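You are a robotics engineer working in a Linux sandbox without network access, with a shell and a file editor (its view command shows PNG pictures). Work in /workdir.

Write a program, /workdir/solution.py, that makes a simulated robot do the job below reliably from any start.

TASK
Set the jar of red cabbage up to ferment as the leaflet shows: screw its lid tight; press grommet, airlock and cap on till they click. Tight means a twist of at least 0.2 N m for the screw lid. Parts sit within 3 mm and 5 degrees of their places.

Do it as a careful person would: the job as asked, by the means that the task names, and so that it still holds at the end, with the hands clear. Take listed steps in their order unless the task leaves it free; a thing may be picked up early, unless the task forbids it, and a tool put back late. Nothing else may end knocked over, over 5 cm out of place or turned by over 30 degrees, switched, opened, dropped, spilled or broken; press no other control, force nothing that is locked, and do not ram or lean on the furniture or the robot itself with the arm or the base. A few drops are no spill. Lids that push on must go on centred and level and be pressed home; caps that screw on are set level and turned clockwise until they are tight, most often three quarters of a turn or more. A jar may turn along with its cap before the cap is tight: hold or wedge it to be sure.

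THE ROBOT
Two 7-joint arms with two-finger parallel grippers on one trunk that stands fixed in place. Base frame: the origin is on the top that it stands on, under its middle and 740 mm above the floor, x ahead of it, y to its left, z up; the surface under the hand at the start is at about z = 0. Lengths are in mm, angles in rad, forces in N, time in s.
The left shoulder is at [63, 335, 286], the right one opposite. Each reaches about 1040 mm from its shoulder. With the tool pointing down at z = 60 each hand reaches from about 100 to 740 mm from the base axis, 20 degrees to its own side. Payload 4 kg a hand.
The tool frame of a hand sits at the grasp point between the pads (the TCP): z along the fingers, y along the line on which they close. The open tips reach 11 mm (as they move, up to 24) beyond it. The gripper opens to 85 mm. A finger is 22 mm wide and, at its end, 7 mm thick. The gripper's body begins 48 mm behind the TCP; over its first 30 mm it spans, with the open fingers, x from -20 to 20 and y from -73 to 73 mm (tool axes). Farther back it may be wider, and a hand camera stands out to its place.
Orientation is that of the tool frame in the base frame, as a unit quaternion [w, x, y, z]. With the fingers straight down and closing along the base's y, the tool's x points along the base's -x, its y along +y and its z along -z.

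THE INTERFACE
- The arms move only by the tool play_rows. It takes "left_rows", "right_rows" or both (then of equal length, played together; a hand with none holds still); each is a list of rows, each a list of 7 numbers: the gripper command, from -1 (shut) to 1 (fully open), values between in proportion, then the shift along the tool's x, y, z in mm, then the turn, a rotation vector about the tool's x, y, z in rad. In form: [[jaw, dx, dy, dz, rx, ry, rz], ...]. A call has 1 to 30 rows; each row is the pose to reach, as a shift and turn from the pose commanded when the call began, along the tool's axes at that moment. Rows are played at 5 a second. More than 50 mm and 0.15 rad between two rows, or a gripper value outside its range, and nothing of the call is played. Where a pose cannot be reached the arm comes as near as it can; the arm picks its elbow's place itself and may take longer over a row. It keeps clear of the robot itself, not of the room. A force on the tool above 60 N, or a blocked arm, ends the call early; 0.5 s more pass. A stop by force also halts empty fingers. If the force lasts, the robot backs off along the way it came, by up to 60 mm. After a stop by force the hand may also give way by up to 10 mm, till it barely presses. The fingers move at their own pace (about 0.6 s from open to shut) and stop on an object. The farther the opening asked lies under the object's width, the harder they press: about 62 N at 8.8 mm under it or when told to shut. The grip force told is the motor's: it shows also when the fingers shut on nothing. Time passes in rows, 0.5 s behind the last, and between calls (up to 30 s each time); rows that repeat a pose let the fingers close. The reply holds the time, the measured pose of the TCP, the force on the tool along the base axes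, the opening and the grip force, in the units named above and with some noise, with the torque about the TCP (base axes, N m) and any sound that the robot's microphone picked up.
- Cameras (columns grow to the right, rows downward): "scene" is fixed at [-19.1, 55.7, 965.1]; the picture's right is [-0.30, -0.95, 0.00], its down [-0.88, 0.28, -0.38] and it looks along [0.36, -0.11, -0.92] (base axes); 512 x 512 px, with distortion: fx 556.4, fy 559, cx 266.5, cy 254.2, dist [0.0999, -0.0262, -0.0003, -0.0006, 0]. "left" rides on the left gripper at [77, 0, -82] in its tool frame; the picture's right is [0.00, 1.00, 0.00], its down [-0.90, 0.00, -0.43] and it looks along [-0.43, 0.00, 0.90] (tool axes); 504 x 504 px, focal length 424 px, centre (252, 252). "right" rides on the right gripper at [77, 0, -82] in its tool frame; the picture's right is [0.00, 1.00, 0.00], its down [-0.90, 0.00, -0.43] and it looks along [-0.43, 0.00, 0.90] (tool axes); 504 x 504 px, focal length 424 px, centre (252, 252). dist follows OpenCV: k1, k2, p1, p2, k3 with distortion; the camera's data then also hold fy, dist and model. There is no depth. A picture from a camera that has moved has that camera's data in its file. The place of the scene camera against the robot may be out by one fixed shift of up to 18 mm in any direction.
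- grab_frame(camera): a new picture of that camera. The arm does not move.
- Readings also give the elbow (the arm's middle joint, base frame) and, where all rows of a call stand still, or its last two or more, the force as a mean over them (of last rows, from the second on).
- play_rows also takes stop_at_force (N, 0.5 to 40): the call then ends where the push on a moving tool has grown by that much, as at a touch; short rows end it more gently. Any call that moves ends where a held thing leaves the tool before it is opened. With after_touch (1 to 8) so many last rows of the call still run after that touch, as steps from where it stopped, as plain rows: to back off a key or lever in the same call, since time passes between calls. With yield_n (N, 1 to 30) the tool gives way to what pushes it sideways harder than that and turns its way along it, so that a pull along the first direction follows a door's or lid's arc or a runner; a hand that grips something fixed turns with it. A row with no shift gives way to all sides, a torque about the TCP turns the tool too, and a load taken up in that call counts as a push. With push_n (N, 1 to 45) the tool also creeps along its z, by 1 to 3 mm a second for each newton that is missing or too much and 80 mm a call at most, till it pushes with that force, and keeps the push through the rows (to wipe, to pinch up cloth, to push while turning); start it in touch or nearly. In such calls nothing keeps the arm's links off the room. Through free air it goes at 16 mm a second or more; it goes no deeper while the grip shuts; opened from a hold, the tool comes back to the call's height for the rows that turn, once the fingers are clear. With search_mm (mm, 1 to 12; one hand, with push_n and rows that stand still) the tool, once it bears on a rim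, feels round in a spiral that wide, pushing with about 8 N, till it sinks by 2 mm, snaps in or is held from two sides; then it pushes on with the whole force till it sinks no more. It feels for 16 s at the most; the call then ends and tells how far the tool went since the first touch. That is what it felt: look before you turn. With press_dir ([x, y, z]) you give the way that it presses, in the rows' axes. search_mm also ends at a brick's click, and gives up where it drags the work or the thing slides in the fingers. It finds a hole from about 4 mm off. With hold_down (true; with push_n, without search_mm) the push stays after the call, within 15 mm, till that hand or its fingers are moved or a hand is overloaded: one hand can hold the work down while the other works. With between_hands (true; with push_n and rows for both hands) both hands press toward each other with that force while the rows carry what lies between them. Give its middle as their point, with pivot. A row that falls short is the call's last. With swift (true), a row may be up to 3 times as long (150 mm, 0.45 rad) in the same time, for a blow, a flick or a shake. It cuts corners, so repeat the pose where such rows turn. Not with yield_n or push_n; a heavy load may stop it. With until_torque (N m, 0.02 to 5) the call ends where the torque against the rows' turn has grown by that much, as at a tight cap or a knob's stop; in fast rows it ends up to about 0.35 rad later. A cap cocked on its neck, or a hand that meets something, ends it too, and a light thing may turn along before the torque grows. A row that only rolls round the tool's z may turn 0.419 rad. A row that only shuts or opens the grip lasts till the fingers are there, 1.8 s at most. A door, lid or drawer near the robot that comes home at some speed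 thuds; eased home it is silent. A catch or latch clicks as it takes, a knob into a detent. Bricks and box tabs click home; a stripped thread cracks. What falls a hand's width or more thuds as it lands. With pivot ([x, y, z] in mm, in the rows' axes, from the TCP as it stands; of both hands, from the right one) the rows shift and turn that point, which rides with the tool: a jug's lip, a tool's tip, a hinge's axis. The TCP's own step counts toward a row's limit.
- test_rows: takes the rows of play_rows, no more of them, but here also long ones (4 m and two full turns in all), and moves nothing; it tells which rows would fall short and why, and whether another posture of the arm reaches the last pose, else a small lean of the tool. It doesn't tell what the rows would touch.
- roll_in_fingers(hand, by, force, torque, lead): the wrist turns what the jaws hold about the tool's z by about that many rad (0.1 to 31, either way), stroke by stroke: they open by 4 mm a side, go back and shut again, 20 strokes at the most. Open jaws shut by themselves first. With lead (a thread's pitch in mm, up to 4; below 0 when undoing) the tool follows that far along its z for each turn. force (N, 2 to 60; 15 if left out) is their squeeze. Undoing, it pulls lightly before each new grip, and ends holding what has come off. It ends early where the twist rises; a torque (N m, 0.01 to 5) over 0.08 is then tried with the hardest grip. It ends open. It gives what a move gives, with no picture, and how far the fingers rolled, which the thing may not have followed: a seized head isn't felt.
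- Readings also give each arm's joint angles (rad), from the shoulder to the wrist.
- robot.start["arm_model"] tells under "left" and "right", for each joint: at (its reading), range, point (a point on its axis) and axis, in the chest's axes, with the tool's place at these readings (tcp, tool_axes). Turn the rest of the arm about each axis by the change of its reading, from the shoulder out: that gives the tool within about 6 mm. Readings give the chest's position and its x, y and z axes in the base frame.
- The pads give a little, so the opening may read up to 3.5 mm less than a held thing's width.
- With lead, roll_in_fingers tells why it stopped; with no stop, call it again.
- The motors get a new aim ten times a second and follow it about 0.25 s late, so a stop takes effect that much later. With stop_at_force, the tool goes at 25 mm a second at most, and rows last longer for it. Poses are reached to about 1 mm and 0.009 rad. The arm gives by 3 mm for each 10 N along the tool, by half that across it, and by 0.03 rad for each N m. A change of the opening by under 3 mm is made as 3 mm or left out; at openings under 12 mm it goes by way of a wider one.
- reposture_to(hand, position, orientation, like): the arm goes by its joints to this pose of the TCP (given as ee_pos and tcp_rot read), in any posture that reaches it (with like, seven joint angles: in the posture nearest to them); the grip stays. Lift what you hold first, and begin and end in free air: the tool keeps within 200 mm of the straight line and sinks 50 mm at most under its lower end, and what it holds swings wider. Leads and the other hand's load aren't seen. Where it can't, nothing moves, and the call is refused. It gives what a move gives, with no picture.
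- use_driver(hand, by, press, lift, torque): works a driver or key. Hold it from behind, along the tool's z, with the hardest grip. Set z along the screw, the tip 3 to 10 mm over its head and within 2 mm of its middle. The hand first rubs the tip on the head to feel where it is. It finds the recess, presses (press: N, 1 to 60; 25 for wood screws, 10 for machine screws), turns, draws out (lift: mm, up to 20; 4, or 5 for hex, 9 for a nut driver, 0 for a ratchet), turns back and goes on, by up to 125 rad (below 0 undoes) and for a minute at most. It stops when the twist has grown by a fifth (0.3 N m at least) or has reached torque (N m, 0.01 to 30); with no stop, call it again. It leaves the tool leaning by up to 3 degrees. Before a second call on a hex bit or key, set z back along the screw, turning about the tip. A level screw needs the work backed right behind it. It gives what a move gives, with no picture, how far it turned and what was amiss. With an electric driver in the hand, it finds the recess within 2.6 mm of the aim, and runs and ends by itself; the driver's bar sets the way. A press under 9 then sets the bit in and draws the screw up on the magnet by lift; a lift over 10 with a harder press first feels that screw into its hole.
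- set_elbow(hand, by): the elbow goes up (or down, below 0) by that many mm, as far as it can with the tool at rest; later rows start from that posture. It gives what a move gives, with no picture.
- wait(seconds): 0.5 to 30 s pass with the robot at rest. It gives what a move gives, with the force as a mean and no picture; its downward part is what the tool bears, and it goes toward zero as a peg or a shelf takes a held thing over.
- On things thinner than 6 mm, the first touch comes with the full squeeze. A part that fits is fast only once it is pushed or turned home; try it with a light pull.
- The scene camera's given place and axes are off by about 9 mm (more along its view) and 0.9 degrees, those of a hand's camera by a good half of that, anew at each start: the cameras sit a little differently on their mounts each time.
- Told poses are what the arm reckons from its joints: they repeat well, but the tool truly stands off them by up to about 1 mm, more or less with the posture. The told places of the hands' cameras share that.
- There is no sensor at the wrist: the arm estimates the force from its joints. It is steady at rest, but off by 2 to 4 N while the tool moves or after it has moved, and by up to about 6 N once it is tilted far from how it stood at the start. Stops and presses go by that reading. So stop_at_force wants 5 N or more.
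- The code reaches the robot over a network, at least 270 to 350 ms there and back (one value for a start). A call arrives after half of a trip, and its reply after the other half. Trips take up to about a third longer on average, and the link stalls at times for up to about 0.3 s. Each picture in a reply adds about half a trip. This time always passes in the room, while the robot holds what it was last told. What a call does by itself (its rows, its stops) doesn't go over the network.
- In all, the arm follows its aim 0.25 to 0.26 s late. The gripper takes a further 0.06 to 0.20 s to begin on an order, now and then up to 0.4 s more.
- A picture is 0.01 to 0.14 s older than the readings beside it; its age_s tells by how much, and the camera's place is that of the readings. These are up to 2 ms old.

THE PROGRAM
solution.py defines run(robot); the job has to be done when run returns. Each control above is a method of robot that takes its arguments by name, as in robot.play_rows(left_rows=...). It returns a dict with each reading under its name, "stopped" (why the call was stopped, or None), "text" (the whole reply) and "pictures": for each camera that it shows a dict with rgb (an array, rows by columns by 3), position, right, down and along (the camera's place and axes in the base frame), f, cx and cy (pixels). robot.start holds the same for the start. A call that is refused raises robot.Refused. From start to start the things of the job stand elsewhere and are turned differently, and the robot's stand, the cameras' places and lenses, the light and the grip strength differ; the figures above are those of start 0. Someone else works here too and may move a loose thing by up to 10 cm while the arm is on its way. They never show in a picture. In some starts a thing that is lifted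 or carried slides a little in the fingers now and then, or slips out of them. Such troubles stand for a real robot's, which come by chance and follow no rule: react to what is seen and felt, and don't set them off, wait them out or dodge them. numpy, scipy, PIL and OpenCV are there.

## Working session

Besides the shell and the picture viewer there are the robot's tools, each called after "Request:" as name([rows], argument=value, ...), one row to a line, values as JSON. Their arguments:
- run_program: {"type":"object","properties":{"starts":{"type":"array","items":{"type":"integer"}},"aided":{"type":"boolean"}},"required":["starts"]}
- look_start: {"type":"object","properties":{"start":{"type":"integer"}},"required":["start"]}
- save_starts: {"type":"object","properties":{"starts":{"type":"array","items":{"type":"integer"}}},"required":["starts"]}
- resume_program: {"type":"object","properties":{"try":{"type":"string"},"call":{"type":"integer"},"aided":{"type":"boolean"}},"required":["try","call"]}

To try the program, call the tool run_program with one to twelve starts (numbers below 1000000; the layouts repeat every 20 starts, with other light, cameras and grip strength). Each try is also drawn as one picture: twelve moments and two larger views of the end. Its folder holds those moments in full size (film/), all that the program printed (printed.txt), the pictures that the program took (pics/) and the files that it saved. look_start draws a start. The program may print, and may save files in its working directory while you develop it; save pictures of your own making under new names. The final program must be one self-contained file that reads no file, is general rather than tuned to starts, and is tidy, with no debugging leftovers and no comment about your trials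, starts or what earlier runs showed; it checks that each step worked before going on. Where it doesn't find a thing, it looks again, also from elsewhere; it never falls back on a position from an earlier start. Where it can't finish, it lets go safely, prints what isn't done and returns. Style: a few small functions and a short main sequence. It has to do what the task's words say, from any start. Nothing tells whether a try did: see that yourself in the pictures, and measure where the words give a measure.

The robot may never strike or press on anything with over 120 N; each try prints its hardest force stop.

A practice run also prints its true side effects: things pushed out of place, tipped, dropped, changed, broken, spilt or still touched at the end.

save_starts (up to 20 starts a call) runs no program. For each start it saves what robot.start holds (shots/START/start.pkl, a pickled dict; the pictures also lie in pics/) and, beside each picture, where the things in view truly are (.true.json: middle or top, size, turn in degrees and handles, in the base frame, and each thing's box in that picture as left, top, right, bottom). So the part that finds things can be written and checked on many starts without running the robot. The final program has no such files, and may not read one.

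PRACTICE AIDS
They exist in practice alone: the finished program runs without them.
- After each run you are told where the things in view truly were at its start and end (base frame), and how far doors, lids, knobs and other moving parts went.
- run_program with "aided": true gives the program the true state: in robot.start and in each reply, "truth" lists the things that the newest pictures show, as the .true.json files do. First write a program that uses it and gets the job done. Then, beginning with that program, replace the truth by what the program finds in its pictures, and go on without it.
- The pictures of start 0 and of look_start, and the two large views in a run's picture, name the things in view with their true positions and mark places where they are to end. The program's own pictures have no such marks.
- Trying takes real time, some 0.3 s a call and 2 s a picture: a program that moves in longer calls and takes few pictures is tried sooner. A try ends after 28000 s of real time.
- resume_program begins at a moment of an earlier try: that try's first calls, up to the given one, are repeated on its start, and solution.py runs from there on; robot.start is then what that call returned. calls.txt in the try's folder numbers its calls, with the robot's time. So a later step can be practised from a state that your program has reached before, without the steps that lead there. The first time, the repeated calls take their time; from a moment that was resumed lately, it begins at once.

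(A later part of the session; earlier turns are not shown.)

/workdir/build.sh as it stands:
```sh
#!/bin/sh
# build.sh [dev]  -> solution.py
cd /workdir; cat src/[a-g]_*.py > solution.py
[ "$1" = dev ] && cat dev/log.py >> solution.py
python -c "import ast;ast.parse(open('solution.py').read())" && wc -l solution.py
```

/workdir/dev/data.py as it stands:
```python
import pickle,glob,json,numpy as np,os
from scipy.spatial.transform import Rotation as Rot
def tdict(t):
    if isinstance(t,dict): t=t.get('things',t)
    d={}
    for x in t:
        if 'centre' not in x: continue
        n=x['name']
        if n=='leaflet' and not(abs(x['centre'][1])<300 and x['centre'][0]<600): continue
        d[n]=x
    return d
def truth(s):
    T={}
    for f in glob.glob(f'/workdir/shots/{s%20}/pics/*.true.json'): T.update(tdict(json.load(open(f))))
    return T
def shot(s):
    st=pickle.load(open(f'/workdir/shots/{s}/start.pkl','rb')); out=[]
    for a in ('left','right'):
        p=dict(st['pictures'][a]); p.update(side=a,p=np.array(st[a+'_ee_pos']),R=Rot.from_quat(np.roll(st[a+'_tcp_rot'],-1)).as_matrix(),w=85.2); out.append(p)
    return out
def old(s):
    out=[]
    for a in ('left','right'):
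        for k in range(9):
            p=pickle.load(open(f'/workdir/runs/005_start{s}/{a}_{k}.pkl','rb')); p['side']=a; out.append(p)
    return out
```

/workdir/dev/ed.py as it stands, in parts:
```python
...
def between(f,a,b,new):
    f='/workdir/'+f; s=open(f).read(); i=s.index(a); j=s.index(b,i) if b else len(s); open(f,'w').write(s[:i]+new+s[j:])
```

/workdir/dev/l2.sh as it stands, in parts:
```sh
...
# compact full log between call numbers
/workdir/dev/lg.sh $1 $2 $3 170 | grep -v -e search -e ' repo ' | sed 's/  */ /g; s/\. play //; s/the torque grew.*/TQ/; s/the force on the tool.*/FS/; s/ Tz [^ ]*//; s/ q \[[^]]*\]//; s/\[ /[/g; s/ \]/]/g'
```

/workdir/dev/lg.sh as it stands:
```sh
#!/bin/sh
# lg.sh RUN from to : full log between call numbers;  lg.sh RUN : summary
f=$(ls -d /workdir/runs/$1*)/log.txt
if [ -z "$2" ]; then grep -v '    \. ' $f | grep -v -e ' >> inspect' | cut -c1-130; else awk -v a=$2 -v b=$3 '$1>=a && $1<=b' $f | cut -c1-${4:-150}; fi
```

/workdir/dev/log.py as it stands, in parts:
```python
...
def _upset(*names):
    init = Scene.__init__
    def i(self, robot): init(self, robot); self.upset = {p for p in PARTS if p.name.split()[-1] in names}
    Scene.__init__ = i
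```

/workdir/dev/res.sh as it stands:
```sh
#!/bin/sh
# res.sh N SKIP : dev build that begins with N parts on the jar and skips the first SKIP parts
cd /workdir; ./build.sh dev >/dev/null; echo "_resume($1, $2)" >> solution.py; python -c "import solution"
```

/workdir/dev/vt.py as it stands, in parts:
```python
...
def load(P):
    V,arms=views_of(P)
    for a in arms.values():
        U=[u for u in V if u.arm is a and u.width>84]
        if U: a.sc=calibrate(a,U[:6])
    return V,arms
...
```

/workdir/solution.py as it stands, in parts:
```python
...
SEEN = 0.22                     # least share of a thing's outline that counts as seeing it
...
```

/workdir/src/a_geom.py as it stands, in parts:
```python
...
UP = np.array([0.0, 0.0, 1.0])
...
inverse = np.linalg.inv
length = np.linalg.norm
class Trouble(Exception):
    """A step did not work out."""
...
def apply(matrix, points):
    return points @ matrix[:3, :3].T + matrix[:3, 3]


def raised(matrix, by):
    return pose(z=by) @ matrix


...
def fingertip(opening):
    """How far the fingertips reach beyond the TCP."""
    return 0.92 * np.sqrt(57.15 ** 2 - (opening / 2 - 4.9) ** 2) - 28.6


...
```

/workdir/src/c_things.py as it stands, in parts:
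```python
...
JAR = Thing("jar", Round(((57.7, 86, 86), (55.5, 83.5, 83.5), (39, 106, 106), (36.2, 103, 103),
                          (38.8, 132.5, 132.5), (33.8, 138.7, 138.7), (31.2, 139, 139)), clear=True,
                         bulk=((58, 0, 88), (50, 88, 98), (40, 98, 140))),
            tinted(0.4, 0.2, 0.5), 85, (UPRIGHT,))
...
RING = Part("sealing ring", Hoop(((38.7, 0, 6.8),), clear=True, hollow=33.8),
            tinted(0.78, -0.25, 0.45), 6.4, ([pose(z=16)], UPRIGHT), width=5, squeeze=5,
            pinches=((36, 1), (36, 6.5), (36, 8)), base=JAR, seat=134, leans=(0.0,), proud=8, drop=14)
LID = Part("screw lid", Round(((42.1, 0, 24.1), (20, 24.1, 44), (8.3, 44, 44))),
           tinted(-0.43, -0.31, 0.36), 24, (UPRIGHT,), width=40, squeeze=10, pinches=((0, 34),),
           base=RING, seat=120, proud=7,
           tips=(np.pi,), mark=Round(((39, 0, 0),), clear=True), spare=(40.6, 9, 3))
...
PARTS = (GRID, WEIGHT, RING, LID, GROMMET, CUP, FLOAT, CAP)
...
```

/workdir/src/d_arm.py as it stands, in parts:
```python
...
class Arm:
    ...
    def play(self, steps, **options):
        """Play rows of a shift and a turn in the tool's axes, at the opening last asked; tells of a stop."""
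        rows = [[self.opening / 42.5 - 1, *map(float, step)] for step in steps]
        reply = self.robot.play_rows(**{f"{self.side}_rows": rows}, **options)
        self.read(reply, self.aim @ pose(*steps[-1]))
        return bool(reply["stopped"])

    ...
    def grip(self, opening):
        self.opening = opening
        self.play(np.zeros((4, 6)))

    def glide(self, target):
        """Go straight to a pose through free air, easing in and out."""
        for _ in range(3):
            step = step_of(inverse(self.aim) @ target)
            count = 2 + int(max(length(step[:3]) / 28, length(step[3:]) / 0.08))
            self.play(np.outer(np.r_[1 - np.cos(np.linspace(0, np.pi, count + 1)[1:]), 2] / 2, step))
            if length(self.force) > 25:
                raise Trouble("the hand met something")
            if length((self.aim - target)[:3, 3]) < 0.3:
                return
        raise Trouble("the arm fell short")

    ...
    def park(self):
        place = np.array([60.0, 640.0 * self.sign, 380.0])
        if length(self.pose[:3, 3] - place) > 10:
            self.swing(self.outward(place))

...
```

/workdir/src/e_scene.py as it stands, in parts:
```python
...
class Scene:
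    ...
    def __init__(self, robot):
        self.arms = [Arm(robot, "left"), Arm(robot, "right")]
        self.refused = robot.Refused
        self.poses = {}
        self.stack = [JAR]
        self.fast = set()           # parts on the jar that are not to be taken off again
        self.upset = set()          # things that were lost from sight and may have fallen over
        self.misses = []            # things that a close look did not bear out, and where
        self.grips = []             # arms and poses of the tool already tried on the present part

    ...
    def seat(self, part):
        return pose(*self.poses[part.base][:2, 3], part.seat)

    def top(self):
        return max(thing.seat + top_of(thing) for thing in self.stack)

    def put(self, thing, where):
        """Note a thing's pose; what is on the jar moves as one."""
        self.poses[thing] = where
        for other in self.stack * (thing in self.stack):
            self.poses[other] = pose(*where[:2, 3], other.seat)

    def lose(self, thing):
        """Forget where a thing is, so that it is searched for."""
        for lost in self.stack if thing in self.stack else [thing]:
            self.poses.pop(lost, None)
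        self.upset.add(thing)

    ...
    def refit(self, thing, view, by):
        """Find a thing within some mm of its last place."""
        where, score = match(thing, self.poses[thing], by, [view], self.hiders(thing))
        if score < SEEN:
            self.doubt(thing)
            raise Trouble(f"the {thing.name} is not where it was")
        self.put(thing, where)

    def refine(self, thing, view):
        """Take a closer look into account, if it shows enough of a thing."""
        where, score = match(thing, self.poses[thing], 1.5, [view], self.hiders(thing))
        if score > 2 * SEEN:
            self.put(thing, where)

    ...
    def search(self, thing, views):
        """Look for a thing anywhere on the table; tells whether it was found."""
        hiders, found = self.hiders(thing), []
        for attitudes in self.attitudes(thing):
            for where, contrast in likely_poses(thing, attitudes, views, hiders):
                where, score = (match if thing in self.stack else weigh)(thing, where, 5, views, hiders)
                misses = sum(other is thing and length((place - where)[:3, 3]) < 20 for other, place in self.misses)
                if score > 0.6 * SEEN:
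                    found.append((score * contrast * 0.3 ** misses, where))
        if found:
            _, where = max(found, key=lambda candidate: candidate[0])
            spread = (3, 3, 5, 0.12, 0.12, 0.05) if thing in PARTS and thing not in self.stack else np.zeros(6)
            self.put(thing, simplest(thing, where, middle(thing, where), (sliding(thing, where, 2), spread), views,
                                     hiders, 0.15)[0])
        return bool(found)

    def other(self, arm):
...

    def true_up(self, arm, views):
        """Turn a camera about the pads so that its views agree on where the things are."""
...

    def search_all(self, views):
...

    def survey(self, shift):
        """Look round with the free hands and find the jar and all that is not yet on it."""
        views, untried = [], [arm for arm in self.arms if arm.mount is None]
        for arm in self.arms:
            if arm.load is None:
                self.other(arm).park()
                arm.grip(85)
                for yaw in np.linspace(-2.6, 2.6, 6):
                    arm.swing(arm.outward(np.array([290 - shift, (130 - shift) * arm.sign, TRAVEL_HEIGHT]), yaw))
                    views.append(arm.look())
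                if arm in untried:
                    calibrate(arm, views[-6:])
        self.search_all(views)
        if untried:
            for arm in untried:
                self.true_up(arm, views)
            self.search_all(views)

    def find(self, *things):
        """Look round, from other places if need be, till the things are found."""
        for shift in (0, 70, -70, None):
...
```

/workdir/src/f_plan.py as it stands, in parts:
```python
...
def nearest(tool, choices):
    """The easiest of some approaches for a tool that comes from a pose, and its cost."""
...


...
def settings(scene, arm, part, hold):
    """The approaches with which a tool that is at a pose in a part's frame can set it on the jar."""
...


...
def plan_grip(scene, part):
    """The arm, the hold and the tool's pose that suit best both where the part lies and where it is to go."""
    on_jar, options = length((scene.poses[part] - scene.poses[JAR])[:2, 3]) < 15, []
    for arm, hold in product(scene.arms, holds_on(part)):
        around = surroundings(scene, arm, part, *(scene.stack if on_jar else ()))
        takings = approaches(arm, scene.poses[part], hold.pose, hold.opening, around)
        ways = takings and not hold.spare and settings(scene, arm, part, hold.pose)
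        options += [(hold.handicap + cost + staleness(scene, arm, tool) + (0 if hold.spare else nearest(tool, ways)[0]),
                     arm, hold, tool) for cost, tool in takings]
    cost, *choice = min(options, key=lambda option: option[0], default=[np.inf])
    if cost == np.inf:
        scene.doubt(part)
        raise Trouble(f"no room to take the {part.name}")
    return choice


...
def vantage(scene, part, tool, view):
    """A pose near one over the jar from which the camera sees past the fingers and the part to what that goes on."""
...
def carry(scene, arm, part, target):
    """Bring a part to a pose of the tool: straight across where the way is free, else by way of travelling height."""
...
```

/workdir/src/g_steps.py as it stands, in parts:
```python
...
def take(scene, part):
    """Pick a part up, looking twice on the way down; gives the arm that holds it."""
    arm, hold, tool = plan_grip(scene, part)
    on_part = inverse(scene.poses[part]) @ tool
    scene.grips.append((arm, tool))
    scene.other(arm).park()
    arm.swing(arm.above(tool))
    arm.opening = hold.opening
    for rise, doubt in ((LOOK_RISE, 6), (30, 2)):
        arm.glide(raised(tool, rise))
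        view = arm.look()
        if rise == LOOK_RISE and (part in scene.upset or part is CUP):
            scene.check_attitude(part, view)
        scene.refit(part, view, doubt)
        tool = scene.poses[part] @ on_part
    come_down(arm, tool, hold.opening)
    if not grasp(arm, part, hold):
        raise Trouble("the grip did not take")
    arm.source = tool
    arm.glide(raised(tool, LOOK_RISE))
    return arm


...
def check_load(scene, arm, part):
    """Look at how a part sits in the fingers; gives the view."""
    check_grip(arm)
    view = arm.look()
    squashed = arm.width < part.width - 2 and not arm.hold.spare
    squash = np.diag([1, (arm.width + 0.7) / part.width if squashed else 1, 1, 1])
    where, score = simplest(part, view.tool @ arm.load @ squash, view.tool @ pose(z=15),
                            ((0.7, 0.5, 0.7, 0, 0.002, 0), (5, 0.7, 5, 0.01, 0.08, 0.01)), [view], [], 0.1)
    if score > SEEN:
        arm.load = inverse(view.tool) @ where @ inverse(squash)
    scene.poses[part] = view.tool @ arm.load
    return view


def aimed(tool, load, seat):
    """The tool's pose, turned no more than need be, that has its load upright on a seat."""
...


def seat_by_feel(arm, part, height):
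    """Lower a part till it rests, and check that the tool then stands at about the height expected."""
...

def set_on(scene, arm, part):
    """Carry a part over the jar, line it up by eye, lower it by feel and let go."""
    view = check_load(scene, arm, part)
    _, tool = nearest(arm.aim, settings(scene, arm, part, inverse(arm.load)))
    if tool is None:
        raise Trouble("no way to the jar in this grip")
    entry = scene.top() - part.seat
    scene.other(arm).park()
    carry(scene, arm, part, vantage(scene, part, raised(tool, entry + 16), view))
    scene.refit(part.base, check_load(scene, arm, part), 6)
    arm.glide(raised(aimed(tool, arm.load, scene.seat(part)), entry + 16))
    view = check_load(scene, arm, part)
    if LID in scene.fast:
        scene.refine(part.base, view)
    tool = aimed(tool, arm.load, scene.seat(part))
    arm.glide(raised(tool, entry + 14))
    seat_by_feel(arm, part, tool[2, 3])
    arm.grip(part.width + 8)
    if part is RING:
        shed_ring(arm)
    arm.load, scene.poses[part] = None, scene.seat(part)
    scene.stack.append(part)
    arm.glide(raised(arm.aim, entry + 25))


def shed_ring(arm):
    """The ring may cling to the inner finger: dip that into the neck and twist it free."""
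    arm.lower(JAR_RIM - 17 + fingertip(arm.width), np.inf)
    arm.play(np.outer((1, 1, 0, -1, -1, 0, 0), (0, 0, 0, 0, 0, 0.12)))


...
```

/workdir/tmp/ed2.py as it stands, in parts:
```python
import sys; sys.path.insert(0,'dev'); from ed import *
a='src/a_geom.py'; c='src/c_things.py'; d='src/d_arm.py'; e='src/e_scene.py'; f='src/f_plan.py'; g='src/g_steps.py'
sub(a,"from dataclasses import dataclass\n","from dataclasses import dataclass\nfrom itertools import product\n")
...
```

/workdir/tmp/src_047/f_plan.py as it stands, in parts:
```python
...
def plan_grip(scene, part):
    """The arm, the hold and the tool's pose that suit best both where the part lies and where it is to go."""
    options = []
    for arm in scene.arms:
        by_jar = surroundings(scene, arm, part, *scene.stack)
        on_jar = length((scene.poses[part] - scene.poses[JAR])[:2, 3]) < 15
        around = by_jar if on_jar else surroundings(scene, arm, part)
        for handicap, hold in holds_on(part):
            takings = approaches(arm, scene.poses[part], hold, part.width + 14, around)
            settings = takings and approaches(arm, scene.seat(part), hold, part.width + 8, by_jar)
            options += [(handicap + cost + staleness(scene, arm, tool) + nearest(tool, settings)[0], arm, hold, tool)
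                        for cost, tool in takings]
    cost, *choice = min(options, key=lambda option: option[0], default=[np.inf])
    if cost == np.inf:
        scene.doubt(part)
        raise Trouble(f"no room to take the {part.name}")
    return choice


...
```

```bash
cd /workdir; grep -a "plan\|attitude\|!!\|>> hand\|>> put" runs/054_start13/log.txt | cut -c1-140; grep -a "fit pic" runs/054_start13/log.txt | grep -a "float\|weight" | cut -c1-130 | head -24
```

```text
 29   484 plan left lean 0.00 open 26 handicap 0.0 tool z [  0.1   0.2 -10. ]
 53   571 plan left lean 0.00 open 38 handicap 0.0 tool z [ 1.9  2.8 -9.4]
 78   619 plan right lean 0.00 open 19 handicap 0.0 tool z [  0.  -0. -10.]
119   713 plan right lean 3.14 open 17 handicap 8.0 tool z [ -0.   0. -10.]
123   725 attitude screw lid 180.0 err [ 0.6 -0.4  0. ] true [388.0, -445.0, 22.0] tilt 180
129   737 >> hand_over  right screw lid
203   955 plan left lean 3.14 open 30 handicap 8.0 tool z [  0.  -0. -10.]
207   968 attitude grommet 180.0 err [ 0.3 -0.4  0. ] true [169.0, -24.0, 9.0] tilt 180
213   982 >> hand_over  left grommet
225  1023 !! hand_over the other hand did not get it
225  1023 >> hand_over  left grommet
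235  1056 !! hand_over the other hand did not get it
235  1056 >> hand_over  left grommet
245  1088 !! hand_over the other hand did not get it
245  1088 >> put_back  left grommet
253  1118 plan left lean 3.14 open 30 handicap 8.0 tool z [ 1.3  0.4 -9.9]
257  1135 attitude grommet 180.0 err ?
263  1148 >> hand_over  left grommet
303  1260 plan right lean 1.00 open 50 handicap 0.0 tool z [ 4.2 -4.  -8.1]
307  1277 attitude airlock cup 90.0 err [ 1.  -0.9  0. ] true [369.0, 127.0, 18.0] tilt 90
343  1354 plan right lean 1.00 open 36 handicap 1.25 tool z [ 4.9  2.3 -8.4]
347  1368 attitude float 90.0 err [ 0.1 -0.9 -0.1] true [220.0, 225.0, 11.0] tilt 90
372  1428 plan right lean 3.14 open 57 handicap 8.0 tool z [  0.   0. -10.]
376  1442 attitude airlock cap 180.0 err [ 1.5 -0.3 -0.5] true [303.0, 278.0, 8.0] tilt 180
382  1453 >> hand_over  right airlock cap
 57   581 fit pic18 weight 0.55 moved [0.9 0.7 0. ] tilt 19.7 err [ 0.3 -1.  -1.2] true [153.0, -47.0, 23.0] tilt 24
 59   583 fit pic19 weight 0.51 moved [-1.1  0.9  0. ] tilt 19.7 err [-0.8 -0.1 -1.2] true [153.0, -47.0, 23.0] tilt 24
 64   592 fit pic20 weight 0.53/53/60 moved [-0.1  0.   0.8] tilt 19.7 err [ 0.7 -0.2 -0.1] true [152.0, -47.0, 112.0] tilt 23
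 68   600 fit pic21 weight 0.51/50/57 moved [-0.2  0.4 -1.2] tilt 0.0 err [ 0.3 -0.  -1.1] true [251.0, -51.0, 229.0] tilt 4
 70   603 fit pic22 weight 0.50/50/55 moved [-0.1  0.1 -0.2] tilt 0.0 err [-0.6  0.3 -2. ] true [280.0, -101.0, 169.0] tilt 4
 78   619 fit pic23 weight 0.63/62/65 moved [ 0.6 -0.9 -0.7] tilt 0.0 err [ 0.1 -0.1 -1.2] true [280.0, -101.0, 122.0] tilt 0
347  1368 fit pic64 float 0.57 moved [0. 0. 0.] tilt 90.0 err [ 0.1 -0.9 -0.1] true [220.0, 225.0, 11.0] tilt 90
349  1371 fit pic65 float 0.53 moved [0.2 0.5 0. ] tilt 90.0 err [ 0.3 -0.4 -0.1] true [220.0, 225.0, 11.0] tilt 90
354  1380 fit pic66 float 0.66/65/68 moved [-0.5 -0.2 -0.1] tilt 89.8 err [-0.1 -0.3  0.8] true [220.0, 224.0, 100.0] tilt 90
358  1399 fit pic67 float 0.54/54/55 moved [-0.1  0.3  1.1] tilt 0.4 err [-0.1 -0.5  1. ] true [313.0, -7.0, 285.0] tilt 0
360  1401 fit pic68 float 0.54/54/55 moved [ 0.1 -0.1 -0.6] tilt 0.3 err [-0.5  0.4  0.2] true [279.0, -100.0, 257.0] tilt 0
368  1423 fit pic69 float 0.53/52/54 moved [-1.1 -1.2  0.6] tilt 0.0 err [ 0.1 -1.1  0.6] true [278.0, -100.0, 204.0] tilt 0
372  1428 fit pic70 float 0.52/52/53 moved [-1.2 -1.2  0.6] tilt 0.0 err [ 0.1 -1.4  0.6] true [278.0, -100.0, 204.0] tilt 0
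```

```bash
cd /workdir && f() { dev/lg.sh 054 $1 $2 190 | grep -v search | sed 's/  */ /g; s/\. play //; s/the force on the tool.*/FS/; s/ Tz [^ ]*//; s/ q \[[^]]*\]//; s/\[ /[/g; s/ \]/]/g'; }; f 127 140; echo; f 210 226; echo; f 263 276; grep -a "hand did\|stop" runs/054_start13/log.txt | sed -n '1,0p'
```

```text
127 733 r [423.8 -424.9 52.5] F [-0.9 0.3 -1.7] w 16.8 g0 stop 
128 735 r [423.9 -425. 52.7] F [-0.7 0.2 -1.5] w 4.3 g39 
129 737 r [423.7 -424.5 143.5] F [-1.2 0.7 -2.4] w 4.3 g39 
129 737 >> hand_over right screw lid
130 737 fit pic33 screw lid 0.65/64/67 moved [0.2 -0. 0.8] tilt 0.5 err [-0.3 -0.9 1.1] true [389.0, -445.0, 112.0] tilt 180
131 741 r [423.4 -424.3 340.2] F [-0.2 -0.6 -1.1] w 4.3 g39 
132 748 . repo r [389.8 -0.3 420.] F [-0.6 0.6 -2.5] w 4.3 g39 
133 748 fit pic34 screw lid 0.68/68/69 moved [0.3 -0.4 0.2] tilt 90.0 err [0.5 -1.8 -1.3] true [390.0, 30.0, 380.0] tilt 90
134 751 l [60. 640.2 380.] F [1.1 0.1 1.6] w 54.5 g0 
135 760 . repo l [391.1 156.4 378.3] F [-0.6 1.9 2.4] w 53.9 g0 
136 764 l [390.6 55.9 378.7] F [-1.5 0.8 2.7] w 53.9 g0 stop 
137 766 l [390.2 56.3 378.3] F [-3.7 1.3 2.9] w 39.7 g35 
138 768 r [389.8 -0.1 420.] F [-0.4 1.3 -1.6] w 16.8 g0 
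139 773 r [389.8 -100.6 419.9] F [-1.1 0.7 -2.7] w 16.8 g0 
139 773 >> set_on left screw lid
140 773 fit pic35 screw lid 0.57/56/61 moved [-0.2 2.4 1.5] tilt 89.7 err [0.1 0. -0.1] true [391.0, 30.0, 380.0] tilt 90

210 975 l [168.4 -24.1 64.] F [1. 1.9 2.4] w 29.9 g0 
211 978 l [168.8 -24.5 36.2] F [-0.1 1. 1.9] w 29.9 g0 stop 
212 980 l [168.7 -24.3 36.3] F [-0.3 1.1 1.8] w 11.3 g17 
213 982 l [169. -23.8 126.4] F [-0.6 -0.4 0.1] w 11.3 g17 
213 982 >> hand_over left grommet
214 982 fit pic42 grommet 0.27/0/26 moved [-5.6 -0.7 -6.5] tilt 7.7 err [-4. -0.6 -6.9] true [169.0, -24.0, 99.0] tilt 180
215 988 l [168.3 -24.7 339.7] F [-1.4 0.1 0.6] w 11.3 g16 
216 988 REFUSED reposture_to it found no way there; nothing moved
217 996 . repo l [145.9 -21.3 340.4] F [-0.4 0.1 1.6] w 11.3 g17 
218 1003 . repo l [390. 0. 420.1] F [-2.1 -0.8 3.2] w 11.3 g16 
219 1003 fit pic43 grommet 0.33/32/34 moved [-0.5 -0.1 0.1] tilt 82.3 err [0.6 -7.3 -4.1] true [390.0, -27.0, 420.0] tilt 90
220 1005 r [60.5 -640.4 380.1] F [-0.1 1.4 -1.8] w 40.0 g0 
221 1010 . repo r [390.4 -156.8 432.7] F [-0.3 -0.4 -2.2] w 40.0 g0 
222 1014 r [390.6 -58.1 419.2] F [-0.4 -0.1 -3.3] w 40.0 g0 stop 
223 1016 r [390.2 -58.4 419.3] F [-1.4 -0.4 -3.1] w 18.3 g1 
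224 1018 r [390.2 -58.4 419.3] F [-0.6 -0.2 -3.1] w 40.0 g0 
225 1023 r [390.4 -157.4 432.4] F [-2.5 0.1 -2.7] w 40.0 g0 
225 1023 !! hand_over the other hand did not get it
225 1023 >> hand_over left grommet
226 1023 fit pic44 grommet 0.34/33/33 moved [0. 0.1 0.] tilt 82.3 err [0.6 -7.4 -3.9] true [390.0, -27.0, 420.0] tilt 90

263 1148 l [169.4 -24.6 126.5] F [-0.6 0.5 1.7] w 11.3 g16 
263 1148 >> hand_over left grommet
264 1148 fit pic50 grommet 0.21/20/26 moved [1.2 -0.8 -0.] tilt 0.0 err [2.8 -1.4 -0.1] true [168.0, -25.0, 99.0] tilt 180
265 1154 l [169.2 -24.4 340.7] F [-1.2 0.2 -0.6] w 11.3 g16 
266 1164 . repo l [389.8 0.4 420.3] F [0.6 -0.5 3.9] w 11.3 g16 
267 1164 fit pic51 grommet 0.23/22/15 moved [1. -1.2 0.5] tilt 89.9 err [1.1 -1.7 0.5] true [390.0, -27.0, 420.0] tilt 90
268 1167 r [60.2 -640.4 380.1] F [-2.3 1.1 -1.6] w 40.3 g0 
269 1174 . repo r [391.6 -152.3 421.1] F [-1.6 1.2 -3.8] w 40.3 g0 
270 1179 r [391.2 -52.8 420.2] F [-0.8 -0.6 -3.5] w 40.3 g0 stop 
271 1181 r [391.1 -53.3 420.5] F [-0.6 0.1 -2.9] w 22.0 g17 
272 1183 l [389.5 0.2 419.9] F [0.1 -0.8 3.7] w 30.4 g0 
273 1188 l [390.3 100.2 419.6] F [-1.5 0.5 3.9] w 30.4 g0 
273 1188 >> set_on right grommet
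274 1188 fit pic52 grommet 0.36/36/35 moved [-0.4 1.3 1.] tilt 89.9 err [1. -2. 0.5] true [390.0, -27.0, 420.0] tilt 89
275 1193 . repo l [59.9 639.8 380.2] F [1.2 0.9 1.6] w 30.4 g0 
276 1193 REFUSED reposture_to it found no way there; nothing moved
 37   540    . play l [ 296.8 -261.    42.3] F [0.9 0.6 2.4] Tz 0.09 w 26.4 g0 q [-0.   0.6] stop  
```

```bash
cd /workdir && python - <<'E'
import sys; sys.path.insert(0,'dev'); from ed import *
g='src/g_steps.py'
sub(g,"""    if score > SEEN:
        arm.load""","""    if score > (2 if arm.hold.spare else 1) * SEEN:
        arm.load""")
E
dev/res.sh 0 0; echo "_upset('grommet','float','cap')" >> solution.py; python -c "import solution"
```

```text
(no output)
```

Request:
resume_program(try="046_start7", call=175, aided=true)

```text
start 7: the program ran to its end; ended at 1344 s after 273 calls; force stops 0; side effects: none; picture: runs/055_start7/film.png
truly, at the start (base frame, mm): jar of red cabbage middle [332.0, -30.0, 70.0], turned -96.0 degrees; press grid middle [327.0, -224.0, 16.0], turned 162.0 degrees; stoneware weight middle [454.0, -225.0, 13.0], turned 5.0 degrees; sealing ring middle [191.0, 99.0, 19.0], turned -89.0 degrees; float middle [351.0, 204.0, 17.0], turned -148.0 degrees; screw lid middle [161.0, -118.0, 22.0], turned -126.0 degrees; grommet middle [302.0, 75.0, 36.0], turned -89.0 degrees; airlock cup middle [174.0, 239.0, 18.0], turned 97.0 degrees; airlock cap middle [273.0, 218.0, 8.0], turned 98.0 degrees; leaflet middle [529.0, 80.0, 133.0], turned -90.0 degrees; drying rest middle [236.0, 100.0, 17.0], turned -89.0 degrees; leaflet middle [721.0, 130.0, 133.0], turned 90.0 degrees
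truly, at the end (base frame, mm): jar of red cabbage middle [332.0, -30.0, 70.0], turned -95.0 degrees; screw lid middle [332.0, -30.0, 142.0], turned 49.0 degrees; grommet middle [344.0, 46.0, 11.0], turned -81.0 degrees; airlock cup middle [174.0, 239.0, 18.0], turned 97.0 degrees; airlock cap middle [317.0, 255.0, 8.0], turned 162.0 degrees; knurled nut middle [255.0, -540.0, 205.0], turned -90.0 degrees; copper hopper middle [255.0, -540.0, 144.0], turned -90.0 degrees; coffee mill middle [255.0, -540.0, 103.0], turned -90.0 degrees; grounds drawer middle [237.0, -540.0, 44.0], turned -90.0 degrees; scrap tray middle [240.0, -705.0, 14.0], turned -90.0 degrees
grommet: it lies another way
grommet: no room to take the grommet
grommet: it lies another way
grommet: it lies another way
grommet: no room to take the grommet
grommet: it lies another way
grommet: no room to take the grommet
Not done: grommet, airlock cup, float, airlock cap
```

Request:
resume_program(try="046_start1", call=183, aided=true)

```text
start 1: the program ran to its end; ended at 1751 s after 400 calls; force stops 10, the hardest at 90 N; side effects: none; picture: runs/056_start1/film.png
truly, at the start (base frame, mm): jar of red cabbage middle [280.0, -29.0, 70.0], turned -88.0 degrees; press grid middle [355.0, -247.0, 16.0], turned -90.0 degrees; stoneware weight middle [181.0, -161.0, 13.0], turned -171.0 degrees; sealing ring middle [260.0, 100.0, 19.0], turned -90.0 degrees; float middle [182.0, 239.0, 17.0], turned 13.0 degrees; screw lid middle [226.0, -281.0, 22.0], turned 58.0 degrees; grommet middle [370.0, 73.0, 36.0], turned -90.0 degrees; airlock cup middle [247.0, 191.0, 18.0], turned 142.0 degrees; airlock cap middle [134.0, -26.0, 8.0], turned -89.0 degrees; leaflet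 middle [529.0, 80.0, 133.0], turned -90.0 degrees; drying rest middle [305.0, 100.0, 17.0], turned -90.0 degrees; leaflet middle [721.0, 130.0, 133.0], turned 90.0 degrees
truly, at the end (base frame, mm): jar of red cabbage middle [282.0, -29.0, 70.0], turned -88.0 degrees; stoneware weight middle [282.0, -27.0, 122.0], turned -177.0 degrees; float middle [91.0, 121.0, 11.0], turned -70.0 degrees; screw lid middle [282.0, -29.0, 142.0], turned -121.0 degrees; grommet middle [317.0, 44.0, 12.0], turned 56.0 degrees; airlock cup middle [253.0, 199.0, 18.0], turned 52.0 degrees; airlock cap middle [197.0, -35.0, 8.0], turned -89.0 degrees; knurled nut middle [255.0, -540.0, 205.0], turned -84.0 degrees; copper hopper middle [248.0, -541.0, 152.0], turned -73.0 degrees; coffee mill middle [255.0, -540.0, 103.0], turned -90.0 degrees; grounds drawer middle [237.0, -540.0, 44.0], turned -90.0 degrees; scrap tray middle [240.0, -705.0, 14.0], turned -90.0 degrees
sealing ring: the hand met something
sealing ring: the hand met something
sealing ring: the hand met something
sealing ring: the sealing ring is not where it was
grommet: no room to take the grommet
grommet: no room to take the grommet
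grommet: no room to take the grommet
grommet: no room to take the grommet
grommet: the arm fell short
grommet: the arm fell short
grommet: the arm fell short
Not done: grommet, airlock cup, float, airlock cap
```

```bash
cd /workdir; cat > dev/l3.sh <<'E'
#!/bin/sh
/workdir/dev/lg.sh $1 $2 $3 200 | grep -v search | sed 's/  */ /g; s/\. play //; s/the force on the tool changed.*/FS/; s/ Tz [^ ]*//; s/\[ /[/g; s/ \]/]/g'
E
chmod +x dev/l3.sh; grep -a "plan\|attitude\|!!" runs/056_start1/log.txt | cut -c1-130 | head -40
```

```text
 29   565 plan left lean 0.00 open 26 handicap 0.0 tool z [  0.  -0. -10.]
 53   657 plan left lean 0.00 open 38 handicap 0.0 tool z [ -0.   0. -10.]
 77   703 plan right lean 0.00 open 19 handicap 0.0 tool z [  0.  -0. -10.]
 97   749 !! set_on the hand met something
106   762 !! set_on the hand met something
113   772 !! set_on the hand met something
120   791 plan right lean 0.00 open 19 handicap 0.0 tool z [  0.  -0. -10.]
124   807 !! take the sealing ring is not where it was
154   896 plan right lean 0.00 open 19 handicap 0.0 tool z [  0.  -0. -10.]
157   940 attitude sealing ring 0.0 err [0.9 0.3 0.2] true [257.0, 111.0, 19.0] tilt 0
193  1015 plan left lean 0.00 open 54 handicap 0.0 tool z [  0.  -0. -10.]
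267  1216 !! take no room to take the grommet
296  1298 !! take no room to take the grommet
324  1412 !! take no room to take the grommet
352  1526 !! take no room to take the grommet
380  1640 plan right lean 1.57 open 40 handicap 1.5 tool z [ 0.1  2.6 -9.7]
384  1691 !! take the arm fell short
385  1694 plan right lean -1.57 open 40 handicap 2.5 tool z [ 0.1  2.6 -9.7]
390  1714 !! take the arm fell short
391  1717 plan right lean 1.57 open 40 handicap 1.5 tool z [ 0.1  2.6 -9.7]
396  1737 !! take the arm fell short
```

```bash
cd /workdir && dev/l3.sh 056 83 120 | cut -c1-170; dev/l3.sh 056 380 384; cat runs/056_start1/printed.txt | head; python - <<'E'
import pickle, numpy as np
np.set_printoptions(suppress=True, precision=1, linewidth=200)
P=pickle.load(open('runs/056_start1/pics.pkl','rb'))
for i,p in enumerate(P[:30]):
    t=p['truth']; h=[x for x in t if x['name']=='copper hopper']
    if h: print(i,p['n'],h[0]['centre'])
E
```

```text
 83 727 r [216.4 102.9 64.3] F [0.6 -0.4 -0.8] w 18.6 g0 q [-0. 0.3] 
 84 727 fit pic25 sealing ring 0.60 moved [0.1 -0. 0.] tilt 0.0 err [0.8 0.1 0.2] true [252.0, 103.0, 19.0] tilt 0
 85 729 r [216.5 103.1 63.3] F [1.7 -0.9 -2.6] w 18.6 g0 q [-0. 0.3] 
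 86 732 r [216.7 103.5 34.6] F [2.4 0. -0.2] w 18.6 g0 q [-0. 0.3] stop 
 87 734 r [216.7 103.6 34.9] F [2.3 0.1 -0.1] w 5.7 g52 q [-0. 0.3] 
 88 736 r [216.6 103.3 125.4] F [1.4 -0.4 -0.8] w 5.7 g52 q [-0. 0.3] 
 88 736 >> set_on right sealing ring
 89 736 fit pic26 sealing ring 0.74/74/75 moved [-0.5 0.1 0.3] tilt 0.0 err [0.8 -0.1 -0.3] true [252.0, 104.0, 110.0] tilt 0
 90 739 r [216.6 102.8 235.9] F [3.2 0.6 -1.1] w 5.7 g52 q [-0.1 0.3] 
 91 741 r [244.8 -82.6 236.] F [0.8 -1.7 -0.3] w 5.3 g52 q [-0. 0.6] 
 92 741 fit pic27 sealing ring 0.83/18/83 moved [0.7 -0.7 4.8] tilt 1.0 err [0.6 -0.2 -1.] true [281.0, -82.0, 226.0] tilt 0
 92 741 fit pic27 jar 0.42 moved [0.5 -2.1 0.] tilt 0.0 err [1.1 -0.6 0.] true [280.0, -29.0, 70.0] tilt 0
 93 744 r [244.9 -28.6 169.5] F [0.8 -1.9 -0.7] w 5.3 g51 q [0. 0.6] 
 94 744 fit pic28 sealing ring 0.64/22/63 moved [-0.3 0.4 7.3] tilt 0.5 err [0.1 -0. -0.4] true [281.0, -28.0, 166.0] tilt 1
 95 746 r [245.5 -29.1 163.6] F [2.6 -2.4 7.2] w 5.3 g52 q [0. 0.6] 
 96 748 r [245.4 -29.2 163.5] F [0.7 -4.9 17.5] w 5.3 g52 q [0. 0.6] 
 97 749 r [245.5 -29.1 163.5] F [-0.8 -8. 27.9] w 5.3 g52 q [0. 0.6] 
 97 749 !! set_on the hand met something
 98 752 r [245.4 -29.1 212.] F [1.6 1. -3.2] w 5.3 g51 q [-0. 0.6] 
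 98 752 >> set_on right sealing ring
 99 752 fit pic29 sealing ring 0.58/58/61 moved [-0. 0.1 0.1] tilt 0.5 err [0.9 0.3 -1.] true [281.0, -29.0, 209.0] tilt 1
100 754 r [245. -29.8 223.8] F [2.3 -0.1 -1.8] w 5.3 g51 q [-0. 0.6] 
101 756 r [246.7 -85.3 224.] F [1.2 0.6 0.2] w 5.3 g51 q [0. 0.7] 
102 756 fit pic30 sealing ring 0.71/71/76 moved [0. -0. -0.1] tilt 0.6 err [0.4 0.1 -0.6] true [283.0, -84.0, 221.0] tilt 0
102 756 fit pic30 jar 0.44 moved [0.2 0. 0.] tilt 0.0 err [1.3 -0.5 0.] true [280.0, -29.0, 70.0] tilt 0
103 758 r [245.5 -30. 163.6] F [1.9 -1.4 3.7] w 5.3 g51 q [-0. 0.6] 
104 758 fit pic31 sealing ring 0.61/41/61 moved [0. -0.1 3.9] tilt 0.7 err [1.1 -0.7 -0.2] true [281.0, -28.0, 164.0] tilt 0
105 760 r [245.3 -30.1 163.5] F [0.8 -4.9 18.3] w 5.3 g51 q [0. 0.6] 
106 762 r [245.5 -30.2 163.5] F [-3.2 -9.9 35.4] w 5.3 g52 q [0. 0.6] 
106 762 !! set_on the hand met something
107 765 r [245.8 -30.6 208.5] F [3.7 -2.2 -1.1] w 4.9 g51 q [-0. 0.6] 
107 765 >> set_on right sealing ring
108 765 fit pic32 sealing ring 0.59/48/59 moved [-0.2 0.4 6.2] tilt 0.6 err [-0. 0.2 0.5] true [282.0, -29.0, 214.0] tilt 0
109 767 r [246.2 -30.2 213.1] F [3.4 -0.8 -0.9] w 4.9 g51 q [-0. 0.6] 
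110 768 r [246.9 -85. 213.2] F [1.9 -1. -0.4] w 4.9 g51 q [0. 0.7] 
111 768 fit pic33 sealing ring 0.67/67/72 moved [0.1 -0.2 -0.3] tilt 0.0 err [-0.1 0.4 -0.6] true [283.0, -84.0, 220.0] tilt 0
111 768 fit pic33 jar 0.45 moved [-0.3 -0. 0.] tilt 0.0 err [1. -0.6 0.] true [280.0, -29.0, 70.0] tilt 0
112 771 r [245.9 -40.7 163.7] F [1. -1.6 0.4] w 4.9 g51 q [-0. 0.6] the force on the tool passed its lim
113 772 r [245.8 -36.9 163.4] F [1.3 -17.7 31.3] w 4.9 g51 q [-0. 0.5] 
113 772 !! set_on the hand met something
114 775 r [245.3 -31.8 211.5] F [1.4 -0.4 -0.5] w 4.9 g52 q [-0. 0.6] 
114 775 >> put_back right sealing ring
115 777 r [246.3 -31.8 340.2] F [2. -1.2 -0.8] w 4.9 g51 q [-0. 0.6] 
116 779 . repo r [216.5 102.9 340.3] F [0.2 -2.9 -1.5] w 4.9 g51 q [-0.1 0.3] 
117 782 r [216.6 103.2 64.7] F [0.6 -0.4 0.8] w 4.9 g51 q [-0. 0.3] 
118 786 r [216.7 103.8 31.5] F [1.8 -2.4 -0.5] w 4.9 g51 q [-0. 0.3] stop FS
119 788 r [216.7 103.8 31.5] F [2.3 -2.4 -0.7] w 18.6 g0 q [-0. 0.3] 
120 791 r [217. 103.3 91.9] F [2.1 -0.8 0.1] w 18.6 g0 q [-0.1 0.3] 
120 791 >> take sealing ring
120 791 plan right lean 0.00 open 19 handicap 0.0 tool z [0. -0. -10.]
380 1640 >> take grommet
380 1640 plan right lean 1.57 open 40 handicap 1.5 tool z [0.1 2.6 -9.7]
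381 1685 . repo r [308. -504.8 340.4] F [1.6 -1. -0.4] w 85.1 g0 q [0.1 -2.3] 
382 1688 r [310.6 -514.7 163.7] F [1.5 -2.6 4.2] w 44.1 g0 q [0.1 -2.2] the force on the tool passed its lim
383 1690 r [310.5 -519.1 163.2] F [-1. -2.2 6.4] w 41.4 g0 q [0.1 -2.2] the force on the tool passed its lim
384 1691 r [310.2 -520.3 163.6] F [0.6 -1.3 7.] w 44.1 g0 q [0.1 -2.2] the force on the tool passed its lim
384 1691 !! take the arm fell short
sealing ring: the hand met something
sealing ring: the hand met something
sealing ring: the hand met something
sealing ring: the sealing ring is not where it was
grommet: no room to take the grommet
grommet: no room to take the grommet
grommet: no room to take the grommet
grommet: no room to take the grommet
grommet: the arm fell short
grommet: the arm fell short
```

```bash
cd /workdir && cat runs/0[345]*/log.txt | grep -a "    \. " | sed 's/.* q \[[^]]*\] *//; s/^[a-z,]* *\(snap\|thud\|click\|None\)* *//' | cut -c1-44 | sort | uniq -c | sort -rn | head -20; python - <<'E'
import sys; sys.path.insert(0,'dev')
from data import *
for s in range(20):
    T=truth(s); job=['jar of red cabbage','press grid','stoneware weight','sealing ring','float','screw lid','grommet','airlock cup','airlock cap','leaflet']
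    ys=[T[n]['centre'][1] for n in job if n in T]; L=T['leaflet']['centre'][1] if 'leaflet' in T else 0
    print(s,min(ys),max(ys),'L',L,sorted([(round(t['centre'][1]),n[:10]) for n,t in T.items() if n not in job and n!='drying rest' and t['centre'][0]<600],key=lambda a:abs(a[0]))[:2],end=' ;; ' if s%2==0 else '\n')
E
```

```text
   8783 
    346 the force on the tool changed by as 
     28 the torque grew by the amount asked;
     15 it sank and bears again, or is held from two
     10 force on the tool passed its lim
      4 held thing left the tool; the co
      2 pop 
      1 the held thing left the tool; the co
0 -371.0 183.0 L 94.0 [(-460, 'new burr'), (-590, 'coffee mil')] ;; 1 -281.0 239.0 L 80.0 []
2 -226.0 238.0 L 122.0 [(-360, 'new burr')] ;; 3 -236.0 357.0 L 166.0 [(-440, 'knurled nu')]
4 -168.0 289.0 L 123.0 [] ;; 5 -270.0 265.0 L 61.0 []
6 -251.0 326.0 L 130.0 [] ;; 7 -225.0 239.0 L 80.0 []
8 -309.0 205.0 L 30.0 [(-460, 'new burr')] ;; 9 -221.0 374.0 L 180.0 []
10 -315.0 275.0 L 80.0 [] ;; 11 -312.0 252.0 L 78.0 [(-410, 'new burr')]
12 -264.0 191.0 L 42.0 [(-460, 'new burr')] ;; 13 -359.0 273.0 L 38.0 []
14 -217.0 287.0 L 80.0 [] ;; 15 -284.0 341.0 L 80.0 []
16 -277.0 287.0 L 57.0 [] ;; 17 -354.0 258.0 L 68.0 []
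18 -265.0 189.0 L 30.0 [(-590, 'knurled nu'), (-590, 'copper hop')] ;; 19 -343.0 200.0 L 4.0 []
```

```bash
cd /workdir && cat > tmp/ed3.py <<'E'
import sys; sys.path.insert(0,'dev'); from ed import *
d='src/d_arm.py'; e='src/e_scene.py'; f='src/f_plan.py'; g='src/g_steps.py'
sub(d,'at the opening last asked; tells of a stop."""','at the opening last asked; gives why it stopped."""')
sub(d,'return bool(reply["stopped"])','return reply["stopped"]')
sub(d,"def glide(self, target):","def glide(self, target, **options):")
sub(d,"""            self.play(np.outer(np.r_[1 - np.cos(np.linspace(0, np.pi, count + 1)[1:]), 2] / 2, step))
            if length(self.force) > 25:
""","""            stop = self.play(np.outer(np.r_[1 - np.cos(np.linspace(0, np.pi, count + 1)[1:]), 2] / 2, step), **options)
            if length(self.force) > 25 or stop and "left the tool" not in stop:
""")
sub(g,"""        arm.glide(raised(tool, rise))
""","""        arm.glide(raised(tool, rise), stop_at_force=15)
""")
sub(e,"""        self.upset = set() ""","""        self.bounds = None          # least and greatest y at which a thing of this job can be
        self.upset = set() """)
sub(e,"""                if score > 0.6 * SEEN:
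""","""                if score > 0.6 * SEEN and (thing not in self.upset or self.bounds[0] < where[1, 3] < self.bounds[1]):
""")
sub(e,"""                self.true_up(arm, views)
            self.search_all(views)
""","""                self.true_up(arm, views)
            self.search_all(views)
            sides = [0, *(where[1, 3] for where in self.poses.values())]
            self.bounds = min(sides) - 120, max(sides) + 200
""")
between(g,"def set_on(","def shed_ring(",'''def hovering(scene, arm, part, tool, gap):
    """The pose over a seating one at which both the part and the fingertips clear what is on the jar by a gap."""
    return raised(tool, scene.top() + gap - min(part.seat, apply(tool, fingertip(arm.width) * UP)[2] + 5))


def set_on(scene, arm, part):
    """Carry a part over the jar, line it up by eye, lower it by feel and let go."""
    view = check_load(scene, arm, part)
    _, tool = nearest(arm.aim, settings(scene, arm, part, inverse(arm.load)))
    if tool is None:
        raise Trouble("no way to the jar in this grip")
    scene.other(arm).park()
    carry(scene, arm, part, vantage(scene, part, hovering(scene, arm, part, tool, 16), view))
    scene.refit(part.base, check_load(scene, arm, part), 6)
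    arm.glide(hovering(scene, arm, part, aimed(tool, arm.load, scene.seat(part)), 16))
    view = check_load(scene, arm, part)
    if LID in scene.fast:
        scene.refine(part.base, view)
    tool = aimed(tool, arm.load, scene.seat(part))
    start = hovering(scene, arm, part, tool, 14)
    arm.glide(start)
    seat_by_feel(arm, part, tool[2, 3])
    arm.grip(part.width + 8)
    if part is RING:
        shed_ring(arm)
    arm.load, scene.poses[part] = None, scene.seat(part)
    scene.stack.append(part)
    arm.glide(raised(start, 25))


''')
sub('dev/log.py',"self.upset = {p for p in PARTS if p.name.split()[-1] in names}","self.upset = {p for p in PARTS if p.name.split()[-1] in names}; self.bounds = (-480, 500)")
E
python tmp/ed3.py && ./build.sh dev && python -c "import solution"; sed -n '/^def recover/,/^def persist/p' src/g_steps.py
```

```text
1442 solution.py
def recover(scene, part, let_go):
    """Lift the hands clear; forget a part that has fallen, and if told so put back one that is still held."""
    for arm in scene.arms:
        if arm.pose[2, 3] < TRAVEL_HEIGHT - 60:
            arm.rise(60)
        if arm.load is not None and not arm.holds():
            arm.load = None
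            scene.lose(part)
        if arm.load is not None and let_go:
            put_back(scene, arm, part)


def persist(scene, part):
```

```bash
cd /workdir && cat > tmp/ed4.py <<'E'
import sys; sys.path.insert(0,'dev'); from ed import *
e='src/e_scene.py'; f='src/f_plan.py'; g='src/g_steps.py'
between(g,"def hovering(","def shed_ring(",'''def hovering(scene, arm, part, tool):
    """The pose over a seating one at which both the part and the fingertips clear what is on the jar."""
    return raised(tool, scene.top() + 15 - min(part.seat, apply(tool, fingertip(arm.width) * UP)[2] + 5))


def set_on(scene, arm, part):
    """Carry a part over the jar, line it up by eye, lower it by feel and let go."""
    view = check_load(scene, arm, part)
    _, tool = nearest(arm.aim, settings(scene, arm, part, inverse(arm.load)))
    if tool is None:
        raise Trouble("no way to the jar in this grip")
    scene.other(arm).park()
    carry(scene, arm, part, vantage(scene, part, hovering(scene, arm, part, tool), view))
    scene.refit(part.base, check_load(scene, arm, part), 6)
    arm.glide(hovering(scene, arm, part, aimed(tool, arm.load, scene.seat(part))))
    view = check_load(scene, arm, part)
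    if LID in scene.fast:
        scene.refine(part.base, view)
    tool = aimed(tool, arm.load, scene.seat(part))
    arm.glide(raised(hovering(scene, arm, part, tool), -2))
    seat_by_feel(arm, part, tool[2, 3])
    arm.grip(part.width + 8)
    if part is RING:
        shed_ring(arm)
    arm.load = None
    arm.glide(raised(arm.aim, scene.top() - part.seat + 25))
    scene.add(part)


''')
sub(g,"""    arm.load = None
    arm.glide(raised(arm.aim, scene.top() - part.seat + 25))
    scene.add(part)
""","""    arm.load, clear = None, raised(arm.aim, scene.top() - part.seat + 25)
    scene.add(part)
    arm.glide(clear)
""")
sub(e,"""    def put(self, thing, where):""",'''    def over_jar(self, part):
        return part in self.poses and JAR in self.poses and length((self.poses[part] - self.poses[JAR])[:2, 3]) < 15

    def add(self, part):
        """Take a part to be on the jar, until a look says otherwise."""
        self.poses[part] = self.seat(part)
        self.stack.append(part)

    def put(self, thing, where):''')
sub(f,"""    on_jar, options = length((scene.poses[part] - scene.poses[JAR])[:2, 3]) < 15, []
""","""    options = []
""")
sub(f,"if on_jar else","if scene.over_jar(part) else")
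sub(g,'''forget a part that has fallen, and if told so put back one that is still held."""''','''note a part that has slipped out, and if told so put back one that is still held."""''')
sub(g,"""            arm.load = None
            scene.lose(part)
""","""            arm.load = None
            (scene.add if scene.over_jar(part) else scene.lose)(part)
""")
E
python tmp/ed4.py && ./build.sh dev && python -c "import solution"
```

```text
1449 solution.py
```

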